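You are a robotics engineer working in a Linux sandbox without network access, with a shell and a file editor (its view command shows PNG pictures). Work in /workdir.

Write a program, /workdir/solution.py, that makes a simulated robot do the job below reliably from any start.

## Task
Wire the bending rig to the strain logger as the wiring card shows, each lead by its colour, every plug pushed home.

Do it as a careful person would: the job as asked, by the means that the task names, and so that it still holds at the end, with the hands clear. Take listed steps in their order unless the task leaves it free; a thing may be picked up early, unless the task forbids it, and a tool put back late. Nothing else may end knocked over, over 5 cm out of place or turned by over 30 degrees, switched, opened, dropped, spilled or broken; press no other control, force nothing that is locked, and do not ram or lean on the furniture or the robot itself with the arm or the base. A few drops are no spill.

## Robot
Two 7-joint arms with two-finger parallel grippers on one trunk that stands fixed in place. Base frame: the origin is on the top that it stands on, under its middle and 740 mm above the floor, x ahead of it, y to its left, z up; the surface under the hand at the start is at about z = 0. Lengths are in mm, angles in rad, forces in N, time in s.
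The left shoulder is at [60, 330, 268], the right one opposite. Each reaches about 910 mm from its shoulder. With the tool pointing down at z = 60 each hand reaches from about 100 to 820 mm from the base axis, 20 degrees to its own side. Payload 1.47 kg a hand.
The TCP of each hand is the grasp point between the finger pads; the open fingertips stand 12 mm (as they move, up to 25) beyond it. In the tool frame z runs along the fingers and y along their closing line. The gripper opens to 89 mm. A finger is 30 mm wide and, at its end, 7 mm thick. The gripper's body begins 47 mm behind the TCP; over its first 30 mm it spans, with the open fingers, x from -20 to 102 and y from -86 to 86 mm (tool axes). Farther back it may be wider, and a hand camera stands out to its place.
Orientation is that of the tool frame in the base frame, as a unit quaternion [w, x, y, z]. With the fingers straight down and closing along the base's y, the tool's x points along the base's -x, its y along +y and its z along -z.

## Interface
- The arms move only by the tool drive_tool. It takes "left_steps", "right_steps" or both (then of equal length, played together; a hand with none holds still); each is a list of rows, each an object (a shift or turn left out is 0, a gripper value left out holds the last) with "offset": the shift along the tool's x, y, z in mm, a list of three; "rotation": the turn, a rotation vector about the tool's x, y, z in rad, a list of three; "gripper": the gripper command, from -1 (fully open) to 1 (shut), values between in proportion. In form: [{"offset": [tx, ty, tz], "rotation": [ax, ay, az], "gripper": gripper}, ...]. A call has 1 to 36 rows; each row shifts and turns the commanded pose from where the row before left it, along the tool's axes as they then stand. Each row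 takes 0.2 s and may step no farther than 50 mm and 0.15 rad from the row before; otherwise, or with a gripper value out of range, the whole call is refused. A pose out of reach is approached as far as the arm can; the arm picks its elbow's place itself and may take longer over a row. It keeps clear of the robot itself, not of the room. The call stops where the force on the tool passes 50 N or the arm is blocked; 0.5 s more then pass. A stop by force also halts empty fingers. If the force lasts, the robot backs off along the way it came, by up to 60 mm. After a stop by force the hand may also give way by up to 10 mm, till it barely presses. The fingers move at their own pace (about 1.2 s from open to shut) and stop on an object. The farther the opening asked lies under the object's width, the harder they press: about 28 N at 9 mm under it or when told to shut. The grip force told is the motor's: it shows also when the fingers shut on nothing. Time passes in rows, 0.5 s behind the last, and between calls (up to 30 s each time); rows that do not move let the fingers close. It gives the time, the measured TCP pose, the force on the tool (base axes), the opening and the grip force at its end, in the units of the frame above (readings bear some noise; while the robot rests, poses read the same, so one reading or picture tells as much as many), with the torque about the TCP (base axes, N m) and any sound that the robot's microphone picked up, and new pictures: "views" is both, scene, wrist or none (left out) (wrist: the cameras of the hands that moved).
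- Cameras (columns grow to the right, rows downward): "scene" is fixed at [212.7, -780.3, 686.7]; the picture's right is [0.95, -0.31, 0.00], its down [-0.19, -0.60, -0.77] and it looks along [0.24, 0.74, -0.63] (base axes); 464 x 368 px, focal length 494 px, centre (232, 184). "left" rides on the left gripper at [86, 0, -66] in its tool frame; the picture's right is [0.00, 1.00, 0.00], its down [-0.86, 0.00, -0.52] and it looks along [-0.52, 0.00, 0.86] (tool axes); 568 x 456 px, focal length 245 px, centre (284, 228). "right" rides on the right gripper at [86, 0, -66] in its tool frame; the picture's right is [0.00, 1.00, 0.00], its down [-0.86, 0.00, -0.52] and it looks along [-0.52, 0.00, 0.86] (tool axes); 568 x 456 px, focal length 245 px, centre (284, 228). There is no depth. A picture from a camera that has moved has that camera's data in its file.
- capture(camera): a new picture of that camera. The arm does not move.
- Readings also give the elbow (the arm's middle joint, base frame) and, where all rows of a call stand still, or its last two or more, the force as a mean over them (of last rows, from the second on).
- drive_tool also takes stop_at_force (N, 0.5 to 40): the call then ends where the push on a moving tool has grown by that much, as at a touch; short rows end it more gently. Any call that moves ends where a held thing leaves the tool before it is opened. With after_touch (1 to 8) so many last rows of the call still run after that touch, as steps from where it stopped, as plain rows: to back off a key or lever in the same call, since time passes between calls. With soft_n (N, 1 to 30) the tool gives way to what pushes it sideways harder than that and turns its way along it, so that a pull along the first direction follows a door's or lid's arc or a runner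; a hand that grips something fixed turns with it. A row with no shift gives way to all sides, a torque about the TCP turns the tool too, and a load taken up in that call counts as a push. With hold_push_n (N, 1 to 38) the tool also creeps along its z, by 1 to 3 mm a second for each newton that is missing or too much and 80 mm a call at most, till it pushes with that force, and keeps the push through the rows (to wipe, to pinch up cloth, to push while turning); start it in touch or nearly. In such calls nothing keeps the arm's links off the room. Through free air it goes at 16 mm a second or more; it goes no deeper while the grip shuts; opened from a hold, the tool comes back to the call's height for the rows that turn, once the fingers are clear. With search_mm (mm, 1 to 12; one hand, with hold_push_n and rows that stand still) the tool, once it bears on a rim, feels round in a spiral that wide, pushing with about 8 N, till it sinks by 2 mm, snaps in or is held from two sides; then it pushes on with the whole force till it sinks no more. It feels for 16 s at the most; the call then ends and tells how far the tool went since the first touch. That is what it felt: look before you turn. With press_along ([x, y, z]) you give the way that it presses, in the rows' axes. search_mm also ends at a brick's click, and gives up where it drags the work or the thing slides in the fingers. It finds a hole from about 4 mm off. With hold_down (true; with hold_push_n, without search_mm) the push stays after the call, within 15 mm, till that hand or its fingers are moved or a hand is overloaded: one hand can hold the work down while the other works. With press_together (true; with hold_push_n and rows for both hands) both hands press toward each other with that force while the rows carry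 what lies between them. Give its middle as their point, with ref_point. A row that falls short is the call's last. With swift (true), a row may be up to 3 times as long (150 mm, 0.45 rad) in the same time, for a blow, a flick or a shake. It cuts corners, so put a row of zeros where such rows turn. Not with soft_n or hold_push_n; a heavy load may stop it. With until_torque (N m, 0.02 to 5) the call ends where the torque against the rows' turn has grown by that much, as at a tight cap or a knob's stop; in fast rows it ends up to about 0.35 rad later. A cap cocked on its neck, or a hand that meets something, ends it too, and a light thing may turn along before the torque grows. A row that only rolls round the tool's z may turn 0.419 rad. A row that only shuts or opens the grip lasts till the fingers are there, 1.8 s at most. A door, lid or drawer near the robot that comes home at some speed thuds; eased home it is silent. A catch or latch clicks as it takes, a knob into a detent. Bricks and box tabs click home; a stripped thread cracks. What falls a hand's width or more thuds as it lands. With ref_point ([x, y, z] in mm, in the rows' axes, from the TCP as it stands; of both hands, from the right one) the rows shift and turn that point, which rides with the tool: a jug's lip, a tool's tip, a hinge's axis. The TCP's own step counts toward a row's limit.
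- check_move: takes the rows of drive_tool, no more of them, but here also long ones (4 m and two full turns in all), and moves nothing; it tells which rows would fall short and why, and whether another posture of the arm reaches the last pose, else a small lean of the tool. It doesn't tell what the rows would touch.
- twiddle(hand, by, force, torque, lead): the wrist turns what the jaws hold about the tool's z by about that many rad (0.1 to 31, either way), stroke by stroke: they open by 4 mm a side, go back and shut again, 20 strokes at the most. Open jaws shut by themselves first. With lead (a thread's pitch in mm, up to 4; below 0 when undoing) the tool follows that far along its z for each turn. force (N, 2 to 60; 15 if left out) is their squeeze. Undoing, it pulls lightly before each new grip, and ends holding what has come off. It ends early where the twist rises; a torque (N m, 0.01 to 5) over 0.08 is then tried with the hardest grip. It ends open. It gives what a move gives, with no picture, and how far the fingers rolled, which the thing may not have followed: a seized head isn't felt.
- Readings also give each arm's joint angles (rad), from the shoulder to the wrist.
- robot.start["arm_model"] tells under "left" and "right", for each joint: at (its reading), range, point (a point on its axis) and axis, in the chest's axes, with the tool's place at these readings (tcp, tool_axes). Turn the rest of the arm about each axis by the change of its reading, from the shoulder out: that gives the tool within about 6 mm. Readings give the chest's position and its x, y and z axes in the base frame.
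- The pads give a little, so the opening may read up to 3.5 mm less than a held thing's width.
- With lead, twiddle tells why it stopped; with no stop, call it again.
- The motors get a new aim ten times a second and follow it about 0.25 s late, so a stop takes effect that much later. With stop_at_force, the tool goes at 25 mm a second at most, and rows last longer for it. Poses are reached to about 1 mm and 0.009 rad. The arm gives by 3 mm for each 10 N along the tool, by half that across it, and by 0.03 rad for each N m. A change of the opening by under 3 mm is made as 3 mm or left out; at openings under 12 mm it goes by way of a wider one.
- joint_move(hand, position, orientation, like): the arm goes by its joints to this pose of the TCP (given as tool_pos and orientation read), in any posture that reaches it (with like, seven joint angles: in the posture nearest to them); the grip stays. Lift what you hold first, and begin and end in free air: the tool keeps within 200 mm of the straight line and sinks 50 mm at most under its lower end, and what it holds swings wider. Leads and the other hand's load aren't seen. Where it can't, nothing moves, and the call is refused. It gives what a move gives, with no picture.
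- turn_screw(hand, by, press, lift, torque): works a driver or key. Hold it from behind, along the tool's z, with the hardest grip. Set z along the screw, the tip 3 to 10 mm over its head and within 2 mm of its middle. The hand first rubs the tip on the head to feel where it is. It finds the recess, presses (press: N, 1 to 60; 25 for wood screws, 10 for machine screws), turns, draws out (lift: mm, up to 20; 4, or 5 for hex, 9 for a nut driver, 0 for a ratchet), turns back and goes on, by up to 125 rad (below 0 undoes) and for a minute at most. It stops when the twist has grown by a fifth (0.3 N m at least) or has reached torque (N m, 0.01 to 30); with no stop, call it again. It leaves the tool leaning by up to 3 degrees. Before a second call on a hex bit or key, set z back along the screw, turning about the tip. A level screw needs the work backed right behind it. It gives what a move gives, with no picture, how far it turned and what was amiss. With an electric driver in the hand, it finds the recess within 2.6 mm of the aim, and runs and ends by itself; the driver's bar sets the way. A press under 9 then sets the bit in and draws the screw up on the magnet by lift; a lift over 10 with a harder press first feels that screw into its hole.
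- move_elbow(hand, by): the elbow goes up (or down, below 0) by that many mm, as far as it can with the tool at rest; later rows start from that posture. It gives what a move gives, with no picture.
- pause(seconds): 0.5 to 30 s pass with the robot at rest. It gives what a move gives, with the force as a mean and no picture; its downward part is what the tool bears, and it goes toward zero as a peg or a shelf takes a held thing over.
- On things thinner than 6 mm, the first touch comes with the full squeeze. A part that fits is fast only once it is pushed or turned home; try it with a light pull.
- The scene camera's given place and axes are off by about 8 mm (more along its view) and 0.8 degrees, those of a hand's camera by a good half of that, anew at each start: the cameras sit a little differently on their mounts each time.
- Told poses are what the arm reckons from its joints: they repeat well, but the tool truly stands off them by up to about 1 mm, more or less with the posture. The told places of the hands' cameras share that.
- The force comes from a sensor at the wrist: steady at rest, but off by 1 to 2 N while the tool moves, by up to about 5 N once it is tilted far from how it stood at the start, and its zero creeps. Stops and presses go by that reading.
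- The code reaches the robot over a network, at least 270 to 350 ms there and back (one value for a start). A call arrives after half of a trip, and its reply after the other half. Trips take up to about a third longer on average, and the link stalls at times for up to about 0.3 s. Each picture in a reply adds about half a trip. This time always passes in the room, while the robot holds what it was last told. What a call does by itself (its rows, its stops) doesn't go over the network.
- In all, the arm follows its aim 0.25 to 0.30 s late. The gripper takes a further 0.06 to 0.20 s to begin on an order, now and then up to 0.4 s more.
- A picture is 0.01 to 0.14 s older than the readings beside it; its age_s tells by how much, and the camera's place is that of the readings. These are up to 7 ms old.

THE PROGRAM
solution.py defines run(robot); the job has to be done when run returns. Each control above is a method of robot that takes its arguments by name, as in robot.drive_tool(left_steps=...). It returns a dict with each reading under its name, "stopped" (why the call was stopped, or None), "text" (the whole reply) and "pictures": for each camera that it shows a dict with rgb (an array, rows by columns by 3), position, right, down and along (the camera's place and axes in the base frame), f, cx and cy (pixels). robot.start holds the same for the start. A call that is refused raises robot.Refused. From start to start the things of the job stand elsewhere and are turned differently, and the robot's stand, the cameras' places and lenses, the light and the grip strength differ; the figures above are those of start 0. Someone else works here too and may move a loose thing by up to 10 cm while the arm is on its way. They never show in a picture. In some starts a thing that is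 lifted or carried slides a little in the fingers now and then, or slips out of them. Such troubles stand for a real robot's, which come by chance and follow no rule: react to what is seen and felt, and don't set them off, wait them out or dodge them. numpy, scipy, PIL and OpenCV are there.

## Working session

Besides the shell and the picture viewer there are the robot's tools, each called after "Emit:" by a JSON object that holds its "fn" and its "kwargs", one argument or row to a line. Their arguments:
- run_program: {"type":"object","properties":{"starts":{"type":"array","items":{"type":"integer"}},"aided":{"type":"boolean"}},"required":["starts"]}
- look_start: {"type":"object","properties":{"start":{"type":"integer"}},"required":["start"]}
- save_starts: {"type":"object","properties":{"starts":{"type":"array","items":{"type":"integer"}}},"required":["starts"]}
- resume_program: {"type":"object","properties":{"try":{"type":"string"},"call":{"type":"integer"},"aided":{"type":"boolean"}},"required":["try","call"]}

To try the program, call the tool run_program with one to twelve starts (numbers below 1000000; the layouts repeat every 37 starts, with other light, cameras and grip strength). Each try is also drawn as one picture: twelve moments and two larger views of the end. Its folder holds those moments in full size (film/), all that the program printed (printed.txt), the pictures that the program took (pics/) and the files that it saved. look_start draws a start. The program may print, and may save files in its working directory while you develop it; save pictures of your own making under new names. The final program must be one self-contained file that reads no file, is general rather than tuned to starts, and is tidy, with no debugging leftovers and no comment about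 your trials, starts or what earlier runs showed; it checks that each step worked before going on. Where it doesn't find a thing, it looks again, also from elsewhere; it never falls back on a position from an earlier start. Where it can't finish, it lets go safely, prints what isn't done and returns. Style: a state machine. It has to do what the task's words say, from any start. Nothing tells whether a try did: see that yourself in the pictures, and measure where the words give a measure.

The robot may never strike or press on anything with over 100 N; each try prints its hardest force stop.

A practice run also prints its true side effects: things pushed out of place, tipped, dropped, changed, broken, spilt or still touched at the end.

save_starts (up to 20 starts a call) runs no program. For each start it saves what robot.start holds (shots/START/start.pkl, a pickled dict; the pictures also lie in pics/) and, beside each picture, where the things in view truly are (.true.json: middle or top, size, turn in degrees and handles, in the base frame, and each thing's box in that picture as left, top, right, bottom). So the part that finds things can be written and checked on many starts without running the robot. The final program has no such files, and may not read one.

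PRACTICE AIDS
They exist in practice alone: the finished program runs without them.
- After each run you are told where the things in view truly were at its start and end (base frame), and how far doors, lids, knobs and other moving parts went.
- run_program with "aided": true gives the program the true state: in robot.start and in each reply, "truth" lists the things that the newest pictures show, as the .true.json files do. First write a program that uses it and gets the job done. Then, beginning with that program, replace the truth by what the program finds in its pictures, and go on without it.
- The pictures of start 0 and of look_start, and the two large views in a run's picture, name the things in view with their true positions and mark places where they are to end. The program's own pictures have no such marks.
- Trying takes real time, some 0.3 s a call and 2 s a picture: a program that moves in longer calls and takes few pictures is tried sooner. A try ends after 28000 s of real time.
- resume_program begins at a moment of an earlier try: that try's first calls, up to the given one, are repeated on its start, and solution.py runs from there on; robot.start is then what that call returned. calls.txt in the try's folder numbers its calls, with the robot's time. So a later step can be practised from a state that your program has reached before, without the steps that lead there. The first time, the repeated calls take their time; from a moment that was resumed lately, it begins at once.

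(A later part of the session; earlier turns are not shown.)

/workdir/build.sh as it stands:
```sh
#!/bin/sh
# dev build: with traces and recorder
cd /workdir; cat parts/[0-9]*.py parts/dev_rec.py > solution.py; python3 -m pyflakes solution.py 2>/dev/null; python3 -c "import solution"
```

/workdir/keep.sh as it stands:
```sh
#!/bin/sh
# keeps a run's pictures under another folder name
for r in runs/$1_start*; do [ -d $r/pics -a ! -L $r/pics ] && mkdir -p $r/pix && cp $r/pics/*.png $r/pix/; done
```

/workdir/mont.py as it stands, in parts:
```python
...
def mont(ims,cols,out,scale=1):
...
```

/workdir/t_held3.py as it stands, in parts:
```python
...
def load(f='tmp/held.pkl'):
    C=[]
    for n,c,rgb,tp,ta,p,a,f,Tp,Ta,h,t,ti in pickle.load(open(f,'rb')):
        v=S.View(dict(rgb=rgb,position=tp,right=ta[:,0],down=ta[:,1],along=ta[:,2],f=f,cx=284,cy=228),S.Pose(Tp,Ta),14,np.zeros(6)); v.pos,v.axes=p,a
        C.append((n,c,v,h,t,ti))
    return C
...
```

Emit:
{"fn": "run_program", "kwargs": {
  "starts": [27,28,29,30,31,32,33,34,35,36]
}}

```text
start 27: the program ran to its end; ended at 1553 s after 768 calls; force stops 0; side effects: none; picture: runs/036_start27/film.png
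truly, at the start (base frame, mm): green lead middle [365.0, 101.0, 4.0]; green plug middle [333.0, 351.0, 7.0], turned -163.0 degrees; green plug middle [455.0, -136.0, 7.0], turned 16.0 degrees; red lead middle [174.0, -51.0, 3.0]; red plug middle [158.0, 214.0, 7.0], turned 3.0 degrees; red plug middle [190.0, -315.0, 7.0], turned 2.0 degrees; yellow lead middle [399.0, 0.0, 3.0]; yellow plug middle [400.0, 265.0, 7.0], turned -180.0 degrees; yellow plug middle [400.0, -265.0, 7.0], turned 0.0 degrees; blue lead middle [305.0, -20.0, 3.0]; blue plug middle [298.0, 245.0, 7.0], turned 1.0 degrees; blue plug middle [309.0, -285.0, 7.0], turned -179.0 degrees; white lead middle [333.0, 4.0, 4.0]; white plug middle [325.0, 268.0, 7.0], turned -6.0 degrees; white plug middle [347.0, -260.0, 7.0], turned 179.0 degrees; orange lead middle [260.0, 2.0, 3.0]
truly, at the end (base frame, mm): green lead middle [334.0, 78.0, 26.0]; green plug middle [417.0, 272.0, 40.0], turned -92.0 degrees; green plug middle [452.0, -94.0, 40.0], turned -89.0 degrees; red lead middle [314.0, 77.0, 21.0]; red plug middle [415.0, 229.0, 40.0], turned 87.0 degrees; red plug middle [451.0, -50.0, 40.0], turned 86.0 degrees; yellow lead middle [335.0, -4.0, 16.0]; yellow plug middle [414.0, 184.0, 40.0], turned 64.0 degrees; yellow plug middle [451.0, -182.0, 40.0], turned -141.0 degrees; blue lead middle [315.0, -5.0, 15.0]; blue plug middle [412.0, 141.0, 40.0], turned 84.0 degrees; blue plug middle [452.0, -138.0, 40.0], turned 94.0 degrees; white lead middle [333.0, -89.0, 15.0]; white plug middle [411.0, 96.0, 40.0], turned 20.0 degrees; white plug middle [452.0, -270.0, 40.0], turned 92.0 degrees; orange lead middle [346.0, -70.0, 27.0]

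start 28: the program ran to its end; ended at 1395 s after 710 calls; force stops 0; side effects: none; picture: runs/036_start28/film.png
truly, at the start (base frame, mm): green lead middle [347.0, -63.0, 3.0]; green plug middle [339.0, 202.0, 7.0], turned 178.0 degrees; green plug middle [365.0, -327.0, 7.0], turned 4.0 degrees; red lead middle [184.0, 17.0, 3.0]; red plug middle [154.0, 281.0, 7.0], turned 6.0 degrees; red plug middle [215.0, -246.0, 7.0], turned 6.0 degrees; yellow lead middle [396.0, 33.0, 3.0]; yellow plug middle [396.0, 298.0, 7.0], turned -180.0 degrees; yellow plug middle [397.0, -232.0, 7.0], turned 0.0 degrees; blue lead middle [318.0, 63.0, 3.0]; blue plug middle [330.0, 327.0, 7.0], turned -3.0 degrees; blue plug middle [302.0, -202.0, 7.0], turned 177.0 degrees; white lead middle [420.0, 137.0, 3.0]; white plug middle [418.0, 401.0, 7.0], turned -179.0 degrees; white plug middle [430.0, -128.0, 7.0], turned -176.0 degrees; orange lead middle [260.0, 109.0, 3.0]
truly, at the end (base frame, mm): green lead middle [339.0, 144.0, 26.0]; green plug middle [436.0, 321.0, 40.0], turned -96.0 degrees; green plug middle [448.0, -38.0, 40.0], turned -91.0 degrees; red lead middle [317.0, 140.0, 18.0]; red plug middle [431.0, 277.0, 40.0], turned -96.0 degrees; red plug middle [450.0, 6.0, 40.0], turned -92.0 degrees; yellow lead middle [340.0, 57.0, 13.0]; yellow plug middle [426.0, 233.0, 40.0], turned 83.0 degrees; yellow plug middle [444.0, -126.0, 40.0], turned 87.0 degrees; blue lead middle [312.0, 54.0, 15.0]; blue plug middle [422.0, 189.0, 40.0], turned -93.0 degrees; blue plug middle [446.0, -82.0, 40.0], turned -98.0 degrees; white lead middle [341.0, -17.0, 17.0]; white plug middle [418.0, 146.0, 40.0], turned -69.0 degrees; white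 plug middle [440.0, -214.0, 40.0], turned -159.0 degrees; orange lead middle [304.0, -33.0, 16.0]

start 29: the program ran to its end; ended at 1022 s after 554 calls; force stops 0; side effects: none; picture: runs/036_start29/film.png
truly, at the start (base frame, mm): green lead middle [332.0, -12.0, 3.0]; green plug middle [332.0, 253.0, 7.0], turned 0.0 degrees; green plug middle [332.0, -277.0, 7.0], turned -1.0 degrees; red lead middle [185.0, 34.0, 3.0]; red plug middle [207.0, 298.0, 7.0], turned -5.0 degrees; red plug middle [165.0, -230.0, 7.0], turned 177.0 degrees; yellow lead middle [441.0, -51.0, 3.0]; yellow plug middle [446.0, 214.0, 7.0], turned 178.0 degrees; yellow plug middle [433.0, -315.0, 7.0], turned -10.0 degrees; blue lead middle [244.0, -84.0, 4.0]; blue plug middle [304.0, 174.0, 7.0], turned -13.0 degrees; blue plug middle [185.0, -342.0, 7.0], turned 172.0 degrees; white lead middle [423.0, 19.0, 3.0]; white plug middle [428.0, 284.0, 7.0], turned -1.0 degrees; white plug middle [404.0, -245.0, 7.0], turned 174.0 degrees; orange lead middle [151.0, -74.0, 5.0]
truly, at the end (base frame, mm): green lead middle [352.0, 87.0, 19.0]; green plug middle [464.0, 272.0, 40.0], turned 88.0 degrees; green plug middle [439.0, -98.0, 40.0], turned 113.0 degrees; red lead middle [329.0, 90.0, 18.0]; red plug middle [464.0, 228.0, 40.0], turned 89.0 degrees; red plug middle [437.0, -55.0, 40.0], turned 93.0 degrees; yellow lead middle [356.0, 2.0, 16.0]; yellow plug middle [464.0, 184.0, 40.0], turned 88.0 degrees; yellow plug middle [440.0, -186.0, 40.0], turned 93.0 degrees; blue lead middle [333.0, 1.0, 15.0]; blue plug middle [465.0, 140.0, 40.0], turned 82.0 degrees; blue plug middle [440.0, -143.0, 40.0], turned 95.0 degrees; white lead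 middle [356.0, -87.0, 15.0]; white plug middle [465.0, 96.0, 40.0], turned 67.0 degrees; white plug middle [442.0, -274.0, 40.0], turned 93.0 degrees; orange lead middle [330.0, -87.0, 18.0]

start 30: the program ran to its end; ended at 1029 s after 563 calls; force stops 0; side effects: none; picture: runs/036_start30/film.png
truly, at the start (base frame, mm): green lead middle [303.0, -115.0, 3.0]; green plug middle [317.0, 149.0, 7.0], turned -3.0 degrees; green plug middle [288.0, -380.0, 7.0], turned -3.0 degrees; red lead middle [192.0, 25.0, 3.0]; red plug middle [173.0, 289.0, 7.0], turned 4.0 degrees; red plug middle [209.0, -239.0, 7.0], turned -175.0 degrees; yellow lead middle [368.0, -85.0, 3.0]; yellow plug middle [388.0, 179.0, 7.0], turned 176.0 degrees; yellow plug middle [349.0, -350.0, 7.0], turned -4.0 degrees; blue lead middle [416.0, -154.0, 3.0]; blue plug middle [432.0, 110.0, 7.0], turned -4.0 degrees; blue plug middle [397.0, -419.0, 7.0], turned 176.0 degrees; white lead middle [408.0, 77.0, 3.0]; white plug middle [409.0, 342.0, 7.0], turned 0.0 degrees; white plug middle [398.0, -188.0, 7.0], turned 179.0 degrees; orange lead middle [180.0, -90.0, 3.0]
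truly, at the end (base frame, mm): green lead middle [353.0, 85.0, 18.0]; green plug middle [464.0, 263.0, 40.0], turned 88.0 degrees; green plug middle [451.0, -93.0, 40.0], turned -97.0 degrees; red lead middle [332.0, 85.0, 17.0]; red plug middle [463.0, 220.0, 40.0], turned -87.0 degrees; red plug middle [448.0, -49.0, 40.0], turned -90.0 degrees; yellow lead middle [354.0, -2.0, 19.0]; yellow plug middle [464.0, 175.0, 40.0], turned -78.0 degrees; yellow plug middle [452.0, -181.0, 40.0], turned 97.0 degrees; blue lead middle [350.0, -6.0, 21.0]; blue plug middle [464.0, 132.0, 40.0], turned 88.0 degrees; blue plug middle [452.0, -137.0, 40.0], turned -95.0 degrees; white lead middle [356.0, -91.0, 16.0]; white plug middle [464.0, 88.0, 40.0], turned -87.0 degrees; white plug middle [455.0, -269.0, 40.0], turned 95.0 degrees; orange lead middle [334.0, -89.0, 19.0]

start 31: the program ran to its end; ended at 1252 s after 623 calls; force stops 0; side effects: none; picture: runs/036_start31/film.png
truly, at the start (base frame, mm): green lead middle [291.0, -70.0, 4.0]; green plug middle [418.0, 162.0, 7.0], turned 153.0 degrees; green plug middle [230.0, -314.0, 7.0], turned 13.0 degrees; red lead middle [368.0, -71.0, 3.0]; red plug middle [382.0, 194.0, 7.0], turned 177.0 degrees; red plug middle [355.0, -336.0, 7.0], turned -3.0 degrees; yellow lead middle [400.0, 49.0, 3.0]; yellow plug middle [398.0, 314.0, 7.0], turned -179.0 degrees; yellow plug middle [407.0, -216.0, 7.0], turned 1.0 degrees; blue lead middle [299.0, -20.0, 4.0]; blue plug middle [296.0, 244.0, 7.0], turned 0.0 degrees; blue plug middle [296.0, -285.0, 7.0], turned -180.0 degrees; white lead middle [356.0, 5.0, 5.0]; white plug middle [337.0, 268.0, 7.0], turned -179.0 degrees; white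 plug middle [412.0, -252.0, 14.0], turned 0.0 degrees; orange lead middle [263.0, -6.0, 4.0]
truly, at the end (base frame, mm): green lead middle [359.0, 86.0, 21.0]; green plug middle [471.0, 278.0, 40.0], turned 91.0 degrees; green plug middle [445.0, -93.0, 40.0], turned 94.0 degrees; red lead middle [347.0, 66.0, 15.0]; red plug middle [473.0, 234.0, 40.0], turned 90.0 degrees; red plug middle [442.0, -50.0, 40.0], turned 97.0 degrees; yellow lead middle [369.0, 14.0, 15.0]; yellow plug middle [474.0, 190.0, 40.0], turned 90.0 degrees; yellow plug middle [450.0, -181.0, 40.0], turned 94.0 degrees; blue lead middle [343.0, -10.0, 17.0]; blue plug middle [474.0, 146.0, 40.0], turned -88.0 degrees; blue plug middle [448.0, -137.0, 40.0], turned -89.0 degrees; white lead middle [367.0, -83.0, 17.0]; white plug middle [475.0, 102.0, 40.0], turned -87.0 degrees; white plug middle [456.0, -269.0, 40.0], turned -92.0 degrees; orange lead middle [360.0, -55.0, 21.0]

start 32: the program ran to its end; ended at 1225 s after 648 calls; force stops 0; side effects: none; picture: runs/036_start32/film.png
truly, at the start (base frame, mm): green lead middle [332.0, -112.0, 3.0]; green plug middle [332.0, 153.0, 7.0], turned 0.0 degrees; green plug middle [332.0, -377.0, 7.0], turned -1.0 degrees; red lead middle [246.0, 3.0, 4.0]; red plug middle [294.0, 263.0, 7.0], turned 170.0 degrees; red plug middle [181.0, -253.0, 7.0], turned -21.0 degrees; yellow lead middle [388.0, -188.0, 3.0]; yellow plug middle [402.0, 76.0, 7.0], turned 177.0 degrees; yellow plug middle [374.0, -453.0, 7.0], turned -3.0 degrees; blue lead middle [298.0, -120.0, 3.0]; blue plug middle [296.0, 145.0, 7.0], turned 0.0 degrees; blue plug middle [296.0, -385.0, 7.0], turned 180.0 degrees; white lead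 middle [388.0, -41.0, 4.0]; white plug middle [379.0, 223.0, 7.0], turned 180.0 degrees; white plug middle [430.0, -301.0, 7.0], turned 16.0 degrees; orange lead middle [220.0, -187.0, 3.0]
truly, at the end (base frame, mm): green lead middle [338.0, -33.0, 18.0]; green plug middle [435.0, 167.0, 40.0], turned 97.0 degrees; green plug middle [423.0, -193.0, 40.0], turned 96.0 degrees; red lead middle [308.0, -19.0, 17.0]; red plug middle [442.0, 124.0, 40.0], turned 98.0 degrees; red plug middle [421.0, -149.0, 40.0], turned 94.0 degrees; yellow lead middle [338.0, -105.0, 15.0]; yellow plug middle [449.0, 80.0, 40.0], turned 89.0 degrees; yellow plug middle [427.0, -280.0, 40.0], turned 95.0 degrees; blue lead middle [317.0, -102.0, 17.0]; blue plug middle [457.0, 37.0, 40.0], turned 14.0 degrees; blue plug middle [425.0, -237.0, 40.0], turned 141.0 degrees; white lead middle [346.0, -177.0, 21.0]; white plug middle [464.0, -6.0, 40.0], turned -81.0 degrees; white plug middle [431.0, -368.0, 40.0], turned -88.0 degrees; orange lead middle [325.0, -188.0, 23.0]

start 33: the program ran to its end; ended at 1548 s after 804 calls; force stops 1, the hardest at 50 N; side effects: none; picture: runs/036_start33/film.png
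truly, at the start (base frame, mm): green lead middle [293.0, -203.0, 3.0]; green plug middle [272.0, 62.0, 7.0], turned 5.0 degrees; green plug middle [316.0, -467.0, 7.0], turned -174.0 degrees; red lead middle [135.0, -73.0, 3.0]; red plug middle [109.0, 190.0, 7.0], turned 6.0 degrees; red plug middle [163.0, -337.0, 7.0], turned 5.0 degrees; yellow lead middle [367.0, -133.0, 3.0]; yellow plug middle [358.0, 132.0, 7.0], turned -178.0 degrees; yellow plug middle [378.0, -398.0, 7.0], turned 2.0 degrees; blue lead middle [252.0, -102.0, 3.0]; blue plug middle [253.0, 163.0, 7.0], turned 0.0 degrees; blue plug middle [248.0, -367.0, 7.0], turned 180.0 degrees; white lead middle [316.0, -68.0, 3.0]; white plug middle [315.0, 197.0, 7.0], turned 179.0 degrees; white plug middle [357.0, -327.0, 7.0], turned 21.0 degrees; orange lead middle [215.0, -117.0, 3.0]
truly, at the end (base frame, mm): green lead middle [314.0, -28.0, 17.0]; green plug middle [416.0, 161.0, 40.0], turned -86.0 degrees; green plug middle [404.0, -196.0, 40.0], turned -91.0 degrees; red lead middle [306.0, -54.0, 20.0]; red plug middle [414.0, 117.0, 40.0], turned 85.0 degrees; red plug middle [402.0, -152.0, 40.0], turned 100.0 degrees; yellow lead middle [310.0, -111.0, 16.0]; yellow plug middle [413.0, 73.0, 40.0], turned -88.0 degrees; yellow plug middle [406.0, -284.0, 40.0], turned 96.0 degrees; blue lead middle [290.0, -125.0, 16.0]; blue plug middle [411.0, 29.0, 40.0], turned -90.0 degrees; blue plug middle [405.0, -240.0, 40.0], turned -92.0 degrees; white lead middle [315.0, -174.0, 24.0]; white plug middle [410.0, -15.0, 40.0], turned 88.0 degrees; white plug middle [407.0, -372.0, 39.0], turned 91.0 degrees; orange lead middle [282.0, -194.0, 16.0]

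start 34: the program ran to its end; ended at 1480 s after 776 calls; force stops 4, the hardest at 50 N; side effects: none; picture: runs/036_start34/film.png
truly, at the start (base frame, mm): green lead middle [294.0, -19.0, 3.0]; green plug middle [339.0, 242.0, 7.0], turned 175.0 degrees; green plug middle [257.0, -281.0, 7.0], turned -9.0 degrees; red lead middle [168.0, 10.0, 3.0]; red plug middle [219.0, 270.0, 7.0], turned -11.0 degrees; red plug middle [118.0, -250.0, 7.0], turned -12.0 degrees; yellow lead middle [416.0, 50.0, 3.0]; yellow plug middle [399.0, 314.0, 7.0], turned -176.0 degrees; yellow plug middle [434.0, -215.0, 7.0], turned 4.0 degrees; blue lead middle [331.0, 64.0, 5.0]; blue plug middle [312.0, 325.0, 7.0], turned 4.0 degrees; blue plug middle [307.0, -198.0, 7.0], turned 175.0 degrees; white lead middle [382.0, 181.0, 3.0]; white plug middle [388.0, 446.0, 7.0], turned 179.0 degrees; white plug middle [375.0, -84.0, 7.0], turned 179.0 degrees; orange lead middle [250.0, 156.0, 3.0]
truly, at the end (base frame, mm): green lead middle [334.0, 174.0, 19.0]; green plug middle [423.0, 368.0, 40.0], turned -84.0 degrees; green plug middle [455.0, 11.0, 40.0], turned -87.0 degrees; red lead middle [321.0, 170.0, 22.0]; red plug middle [427.0, 324.0, 40.0], turned 96.0 degrees; red plug middle [452.0, 55.0, 40.0], turned 50.0 degrees; yellow lead middle [344.0, 89.0, 15.0]; yellow plug middle [432.0, 280.0, 40.0], turned -81.0 degrees; yellow plug middle [459.0, -77.0, 40.0], turned 95.0 degrees; blue lead middle [330.0, 117.0, 16.0]; blue plug middle [435.0, 237.0, 40.0], turned -83.0 degrees; blue plug middle [457.0, -33.0, 40.0], turned -89.0 degrees; white lead middle [350.0, 18.0, 19.0]; white plug middle [440.0, 193.0, 40.0], turned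 78.0 degrees; white plug middle [463.0, -165.0, 40.0], turned 100.0 degrees; orange lead middle [345.0, 42.0, 19.0]

start 35: the program ran to its end; ended at 1566 s after 788 calls; force stops 0; side effects: none; picture: runs/036_start35/film.png
truly, at the start (base frame, mm): green lead middle [420.0, -221.0, 4.0]; green plug middle [472.0, 38.0, 7.0], turned 162.0 degrees; green plug middle [399.0, -485.0, 7.0], turned -3.0 degrees; red lead middle [142.0, -203.0, 3.0]; red plug middle [94.0, 58.0, 7.0], turned 11.0 degrees; yellow lead middle [421.0, -121.0, 3.0]; yellow plug middle [425.0, 143.0, 7.0], turned 176.0 degrees; yellow plug middle [414.0, -386.0, 7.0], turned -10.0 degrees; blue lead middle [324.0, -191.0, 3.0]; blue plug middle [287.0, 71.0, 7.0], turned 8.0 degrees; blue plug middle [358.0, -454.0, 7.0], turned -172.0 degrees; white lead middle [389.0, -42.0, 3.0]; white plug middle [403.0, 223.0, 7.0], turned 177.0 degrees; white plug middle [374.0, -306.0, 7.0], turned 177.0 degrees; orange lead middle [283.0, -170.0, 3.0]; orange plug middle [249.0, 93.0, 7.0], turned -167.0 degrees
truly, at the end (base frame, mm): green lead middle [362.0, -32.0, 17.0]; green plug middle [471.0, 155.0, 40.0], turned -89.0 degrees; green plug middle [452.0, -207.0, 40.0], turned -101.0 degrees; red lead middle [341.0, -16.0, 19.0]; red plug middle [472.0, 111.0, 40.0], turned -104.0 degrees; red plug middle [460.0, -164.0, 40.0], turned -79.0 degrees; yellow lead middle [353.0, -93.0, 19.0]; yellow plug middle [472.0, 68.0, 40.0], turned -90.0 degrees; yellow plug middle [436.0, -293.0, 40.0], turned -100.0 degrees; blue lead middle [337.0, -118.0, 18.0]; blue plug middle [471.0, 23.0, 40.0], turned 88.0 degrees; blue plug middle [444.0, -250.0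, 40.0], turned 79.0 degrees; white lead middle [348.0, -176.0, 16.0]; white plug middle [472.0, -21.0, 40.0], turned 92.0 degrees; white plug middle [420.0, -380.0, 40.0], turned 74.0 degrees; orange lead middle [339.0, -165.0, 19.0]

start 36: the program ran to its end; ended at 1186 s after 618 calls; force stops 0; side effects: none; picture: runs/036_start36/film.png
truly, at the start (base frame, mm): green lead middle [332.0, -12.0, 3.0]; green plug middle [332.0, 253.0, 7.0], turned 0.0 degrees; green plug middle [332.0, -277.0, 7.0], turned -1.0 degrees; red lead middle [172.0, -44.0, 3.0]; red plug middle [177.0, 221.0, 7.0], turned -1.0 degrees; red plug middle [167.0, -309.0, 7.0], turned -2.0 degrees; yellow lead middle [399.0, 0.0, 3.0]; yellow plug middle [400.0, 265.0, 7.0], turned -180.0 degrees; yellow plug middle [400.0, -265.0, 7.0], turned 0.0 degrees; blue lead middle [281.0, -92.0, 3.0]; blue plug middle [284.0, 174.0, 7.0], turned -1.0 degrees; blue plug middle [275.0, -356.0, 7.0], turned 179.0 degrees; white lead middle [367.0, 8.0, 3.0]; white plug middle [366.0, 273.0, 7.0], turned -180.0 degrees; white plug middle [366.0, -257.0, 7.0], turned -180.0 degrees; orange lead middle [230.0, 25.0, 3.0]
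truly, at the end (base frame, mm): green lead middle [335.0, 51.0, 17.0]; green plug middle [416.0, 255.0, 40.0], turned 94.0 degrees; green plug middle [444.0, -109.0, 40.0], turned -92.0 degrees; red lead middle [308.0, 60.0, 19.0]; red plug middle [421.0, 211.0, 40.0], turned -89.0 degrees; red plug middle [440.0, -65.0, 40.0], turned -87.0 degrees; yellow lead middle [341.0, -25.0, 17.0]; yellow plug middle [427.0, 168.0, 40.0], turned 96.0 degrees; yellow plug middle [452.0, -196.0, 40.0], turned 96.0 degrees; blue lead middle [326.0, -26.0, 19.0]; blue plug middle [433.0, 124.0, 40.0], turned -81.0 degrees; blue plug middle [449.0, -152.0, 40.0], turned 104.0 degrees; white lead middle [350.0, -98.0, 16.0]; white plug middle [437.0, 80.0, 40.0], turned -82.0 degrees; white plug middle [459.0, -284.0, 40.0], turned -87.0 degrees; orange lead middle [325.0, -112.0, 19.0]
```

```bash
cd /workdir && ./keep.sh 036; for s in 27 28 29 30 31 32 33 34 35 36; do echo -n "$s printed: [$(cat runs/036_start$s/printed.txt 2>/dev/null)] "; cmp runs/036_start$s/solution.py solution.py && echo same; done; ls runs/036_start27 runs/036_start27/film; ls runs/036_start27/pics | sort -n | tail -10; cat runs/036_start27/pics/$(ls runs/036_start27/pics | sort -n | grep json | tail -1); cat mont.py
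cat > chk.py <<'E'
import cv2,glob,numpy as np,sys
from mont import mont
def pics(s): return sorted(glob.glob(f'runs/036_start{s}/pix/*.png'),key=lambda f:int(f.split('/')[-1].split('_')[0]))
ims=[]
for s in range(27,37):
    f=[p for p in pics(s) if 'scene' in p][0]; im=cv2.imread(f)[20:300,200:464]; im=cv2.resize(im,None,fx=1.3,fy=1.3,interpolation=cv2.INTER_CUBIC); cv2.putText(im,str(s),(4,20),0,.7,(0,255,255),2); ims.append(im)
mont(ims,5,'tmp/cards.png',1)
for n,group in enumerate(((27,28,29,30),(31,32,33),(34,35,36))):
    ims=[]
    for s in group:
        for f in pics(s)[-4:]:
            im=(255*(cv2.imread(f)/255)**.75).astype(np.uint8)[150:270,174:394][::-1,::-1]; im=cv2.resize(im,None,fx=2,fy=2,interpolation=cv2.INTER_CUBIC); cv2.putText(im,f'{s} '+f.split('/')[-1][:-4],(4,234),0,.55,(0,255,255),2); ims.append(im)
    mont(ims,4,f'tmp/seat{n}.png',1)
E
python3 chk.py
```

```text
27 printed: [] same
28 printed: [] same
29 printed: [] same
30 printed: [] same
31 printed: [] same
32 printed: [] same
33 printed: [] same
34 printed: [] same
35 printed: [] same
36 printed: [] same
runs/036_start27:
calls.txt
film
film.png
pics
pix
printed.txt
solution.py

runs/036_start27/film:
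00_0s.png
01_51s.png
02_91s.png
03_162s.png
04_231s.png
05_374s.png
06_520s.png
07_759s.png
08_890s.png
09_1096s.png
10_1290s.png
11_1553s.png
806_right.json
806_right.png
822_left.json
822_left.png
824_left.json
824_left.png
827_right.json
827_right.png
829_right.json
829_right.png
{"position": [356.8, -225.0, 217.2], "right": [-0.0042, 1.0, 0.0041], "down": [0.8551, 0.0015, 0.5185], "along": [0.5185, 0.0057, -0.855], "f": 244.7, "cx": 284.0, "cy": 228.0, "age_s": 0.071}import sys,cv2,numpy as np
def mont(ims,cols,out,scale=1):
    ims=[cv2.imread(i) if isinstance(i,str) else i for i in ims]
    h=max(i.shape[0] for i in ims); w=max(i.shape[1] for i in ims)
    rows=(len(ims)+cols-1)//cols
    M=np.zeros((rows*h,cols*w,3),np.uint8)
    for k,i in enumerate(ims):
        if i.ndim==2: i=cv2.cvtColor(i,cv2.COLOR_GRAY2BGR)
        M[k//cols*h:k//cols*h+i.shape[0],k%cols*w:k%cols*w+i.shape[1]]=i
    if scale!=1: M=cv2.resize(M,None,fx=scale,fy=scale,interpolation=cv2.INTER_CUBIC if scale>1 else cv2.INTER_AREA)
    cv2.imwrite(out,M)
if __name__=='__main__':
    mont(sys.argv[4:],int(sys.argv[2]),sys.argv[1],float(sys.argv[3]))
```

View /workdir/tmp/cards.png

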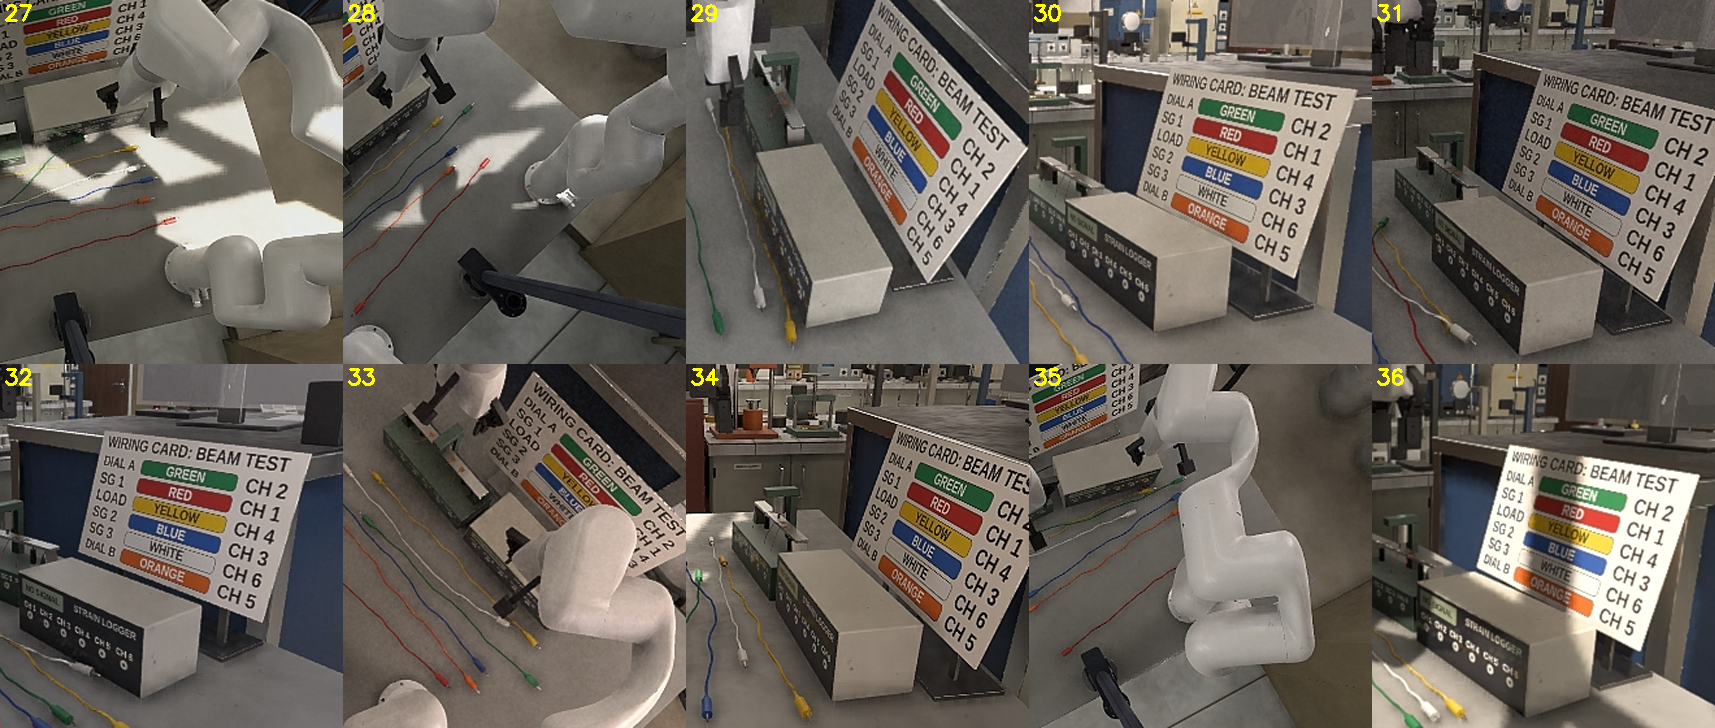

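View /workdir/tmp/seat0.png

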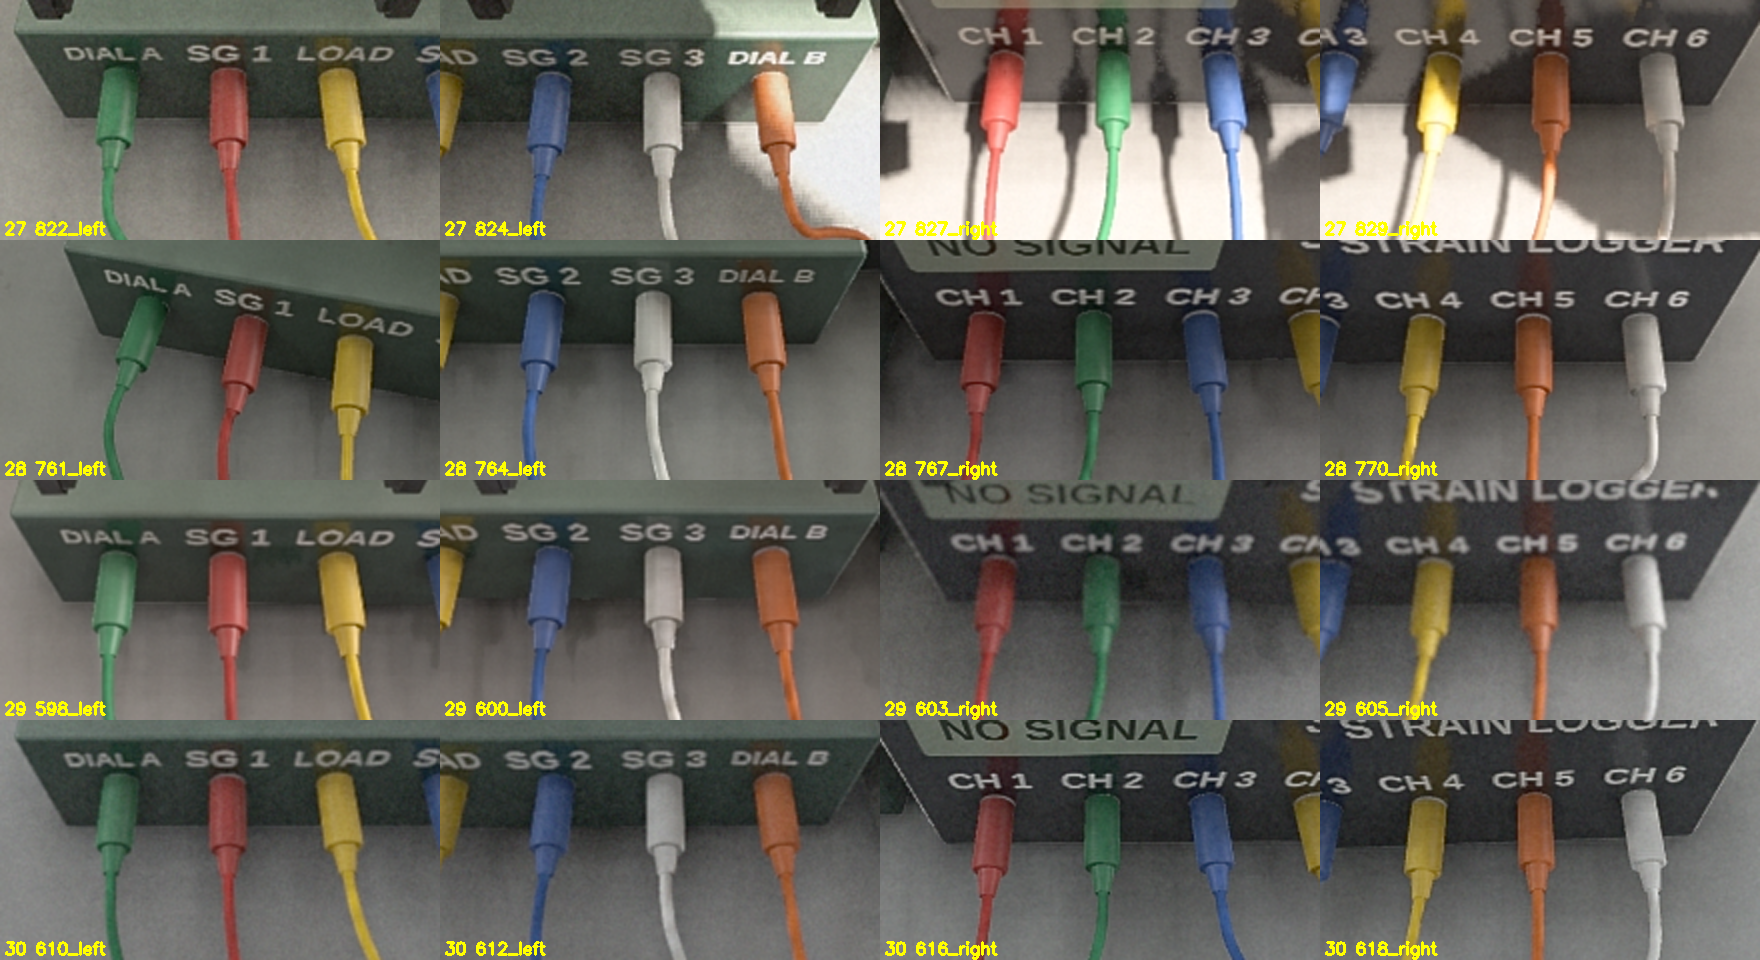

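View /workdir/tmp/seat1.png

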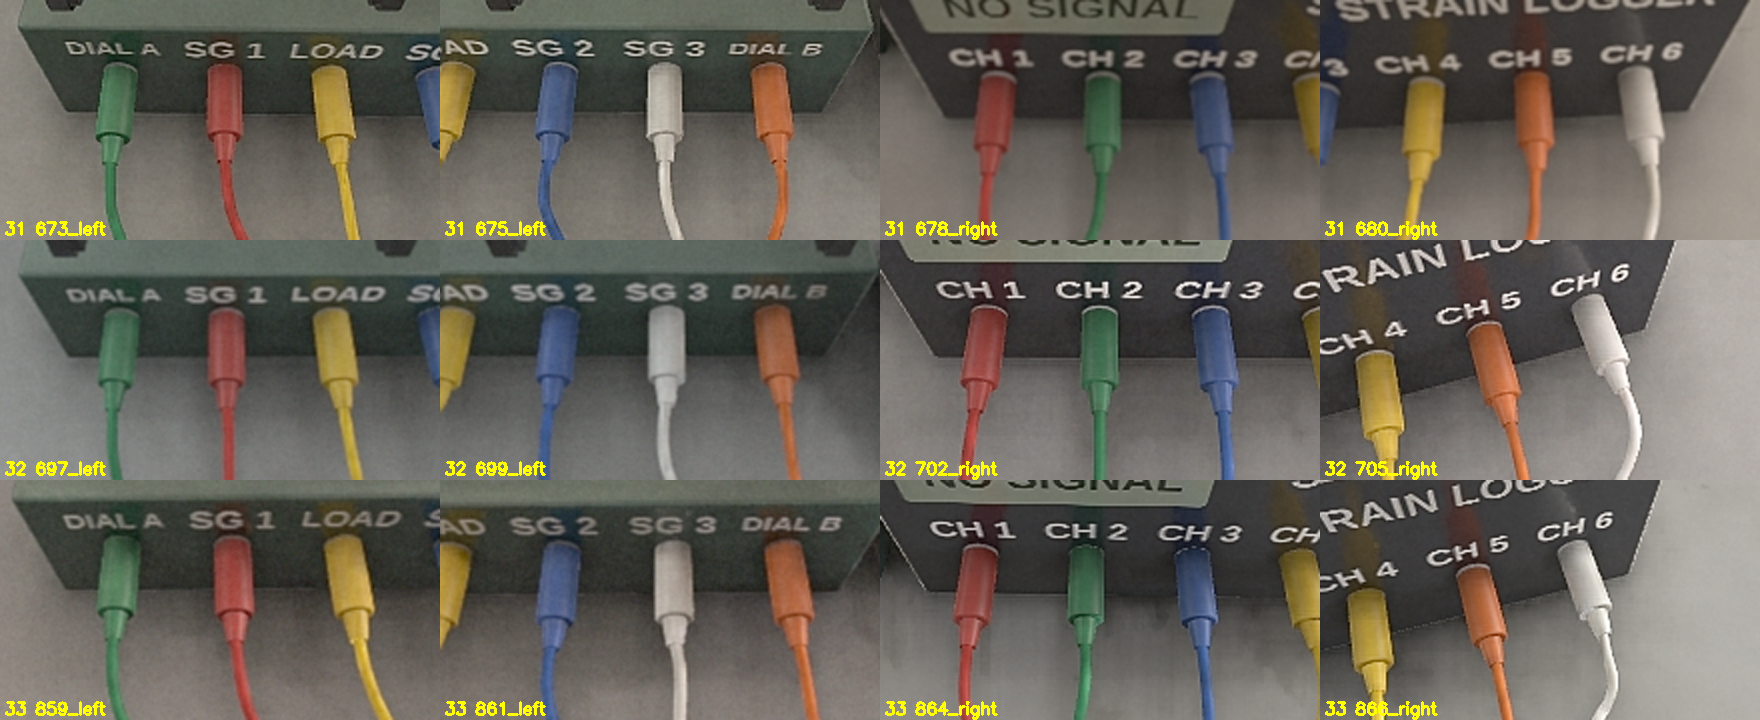

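View /workdir/tmp/seat2.png

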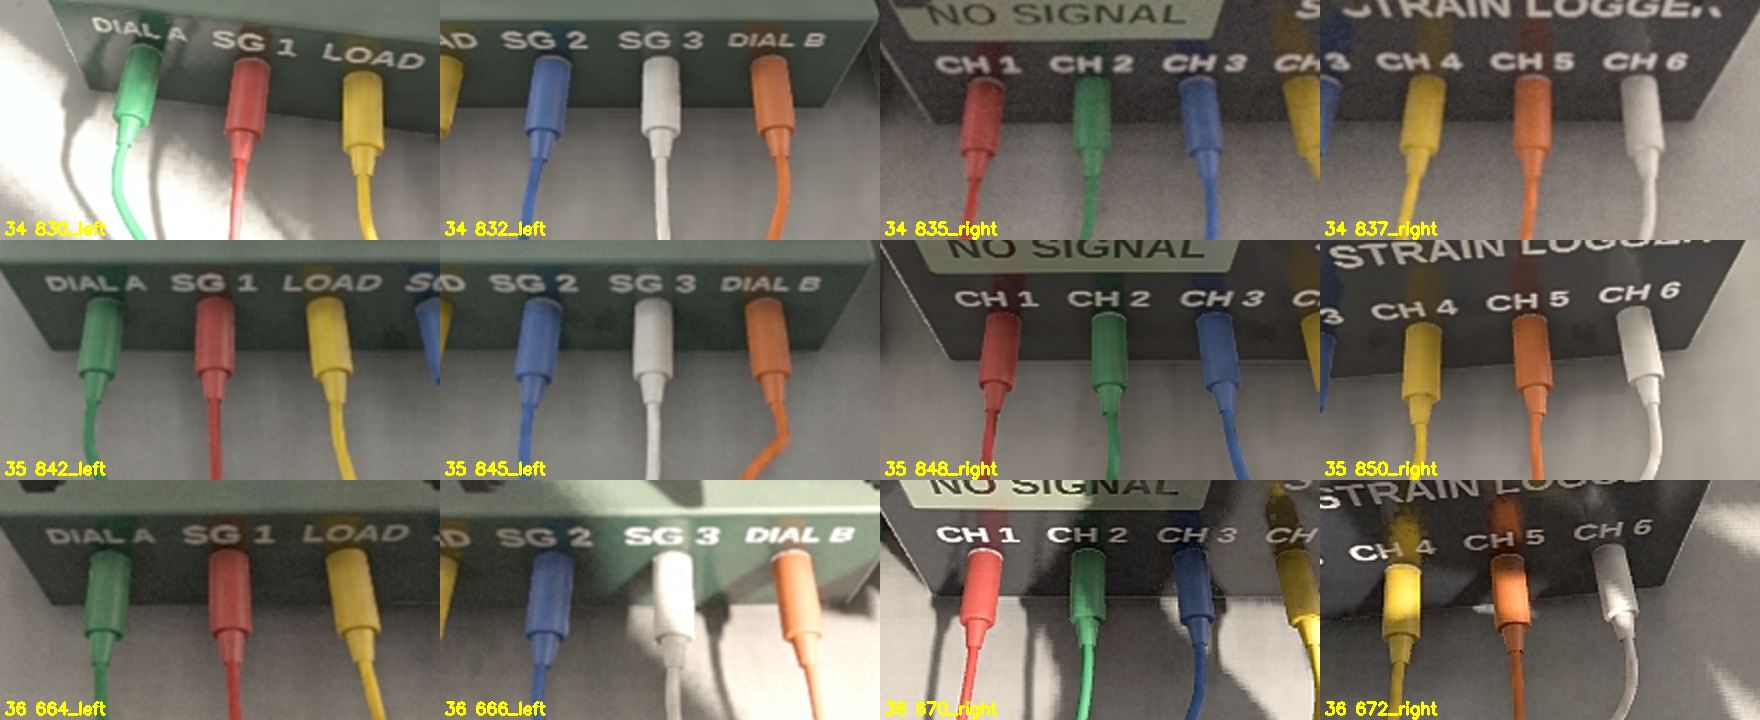

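```bash
cd /workdir && awk '{print $4,$5,$6,$7}' runs/036_start34/calls.txt | sort | uniq -c; cat > chk2.py <<'E'
import cv2,glob,json,numpy as np
from mont import mont
def pics(s): return sorted(glob.glob(f'runs/036_start{s}/pics/*.png'),key=lambda f:int(f.split('/')[-1].split('_')[0]))
ims=[]
for s in (27,28,33,35):
    c=[p for p in pics(s)[:30] if 'right' in p]
    f=max(c,key=lambda p:json.load(open(p[:-3]+'json'))['along'][2]); im=cv2.imread(f)[0:330,60:508]; cv2.putText(im,str(s),(4,20),0,.7,(0,255,255),2); ims.append(im)
mont(ims,4,'tmp/cards.png',1)
ims=[]
for s in range(27,37):
    im=cv2.imread(sorted(glob.glob(f'runs/036_start{s}/film/*.png'))[-1]); im=cv2.resize(im,(350,278),interpolation=cv2.INTER_AREA); cv2.putText(im,str(s),(4,20),0,.7,(0,255,255),2); ims.append(im)
mont(ims,5,'tmp/ends.png',1)
E
python3 chk2.py
```

```text
    157 capture   
    102 check_move   
    509 drive_tool   
      1 joint_move   
      7 move_elbow   
```

View /workdir/tmp/cards.png

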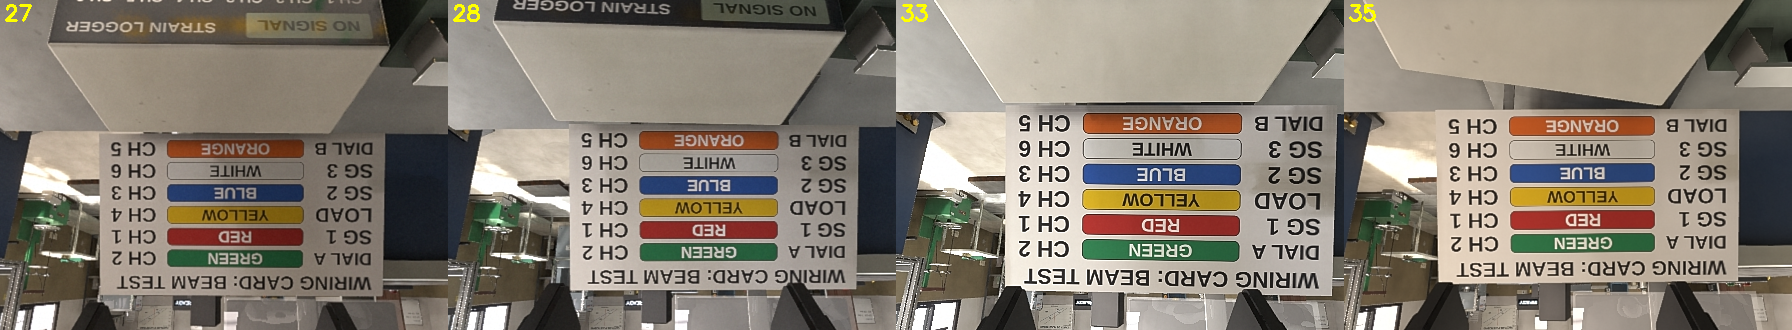

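View /workdir/tmp/ends.png

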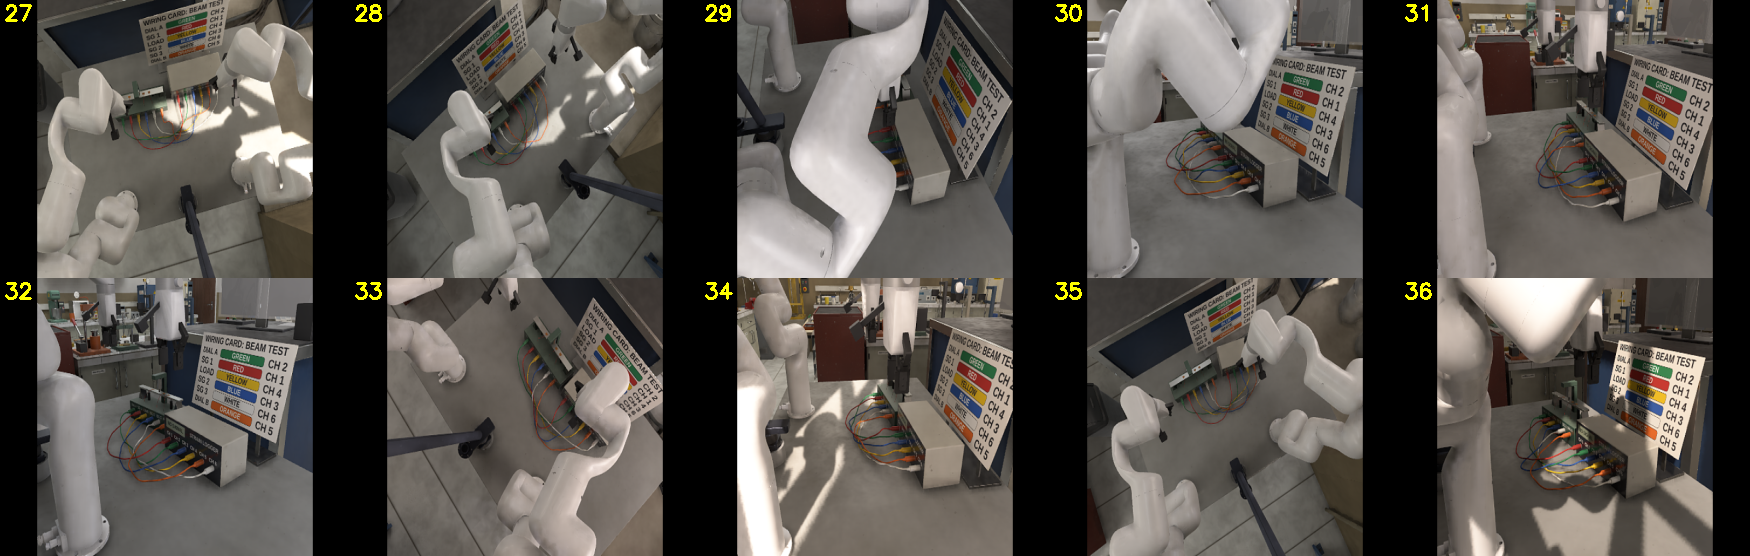

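View /workdir/runs/036_start34/film.png

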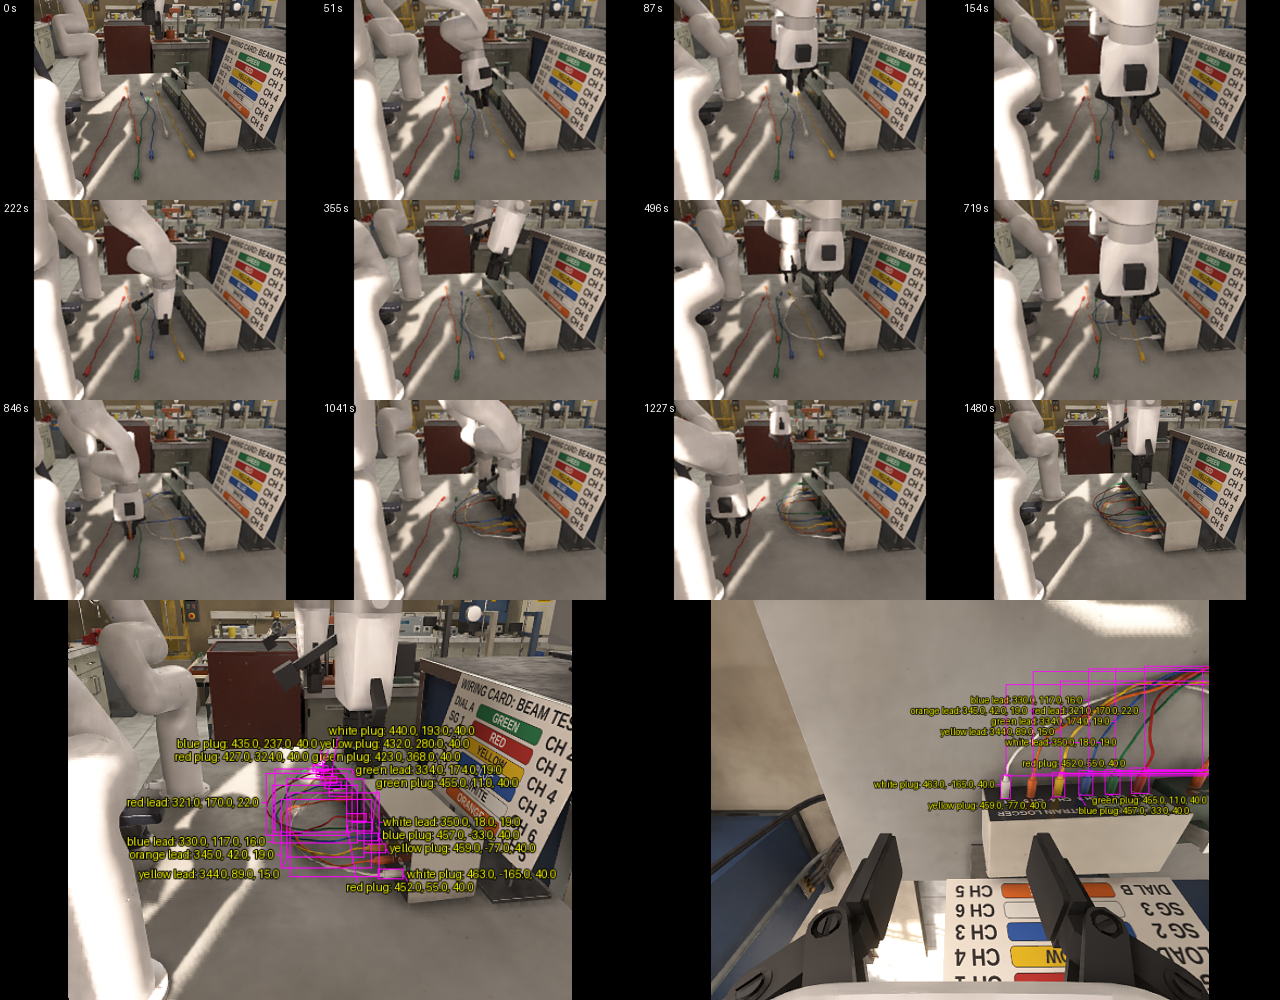

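```bash
cd /workdir && ./build.sh
python3 -c "print([37*k+l for k,l in zip(range(2000,20000,1777),(13,23,6,35,27,31,16,19,25,34))])"
```

```text
[74013, 139772, 205504, 271282, 337023, 402776, 468510, 534262, 600017, 665775]
```

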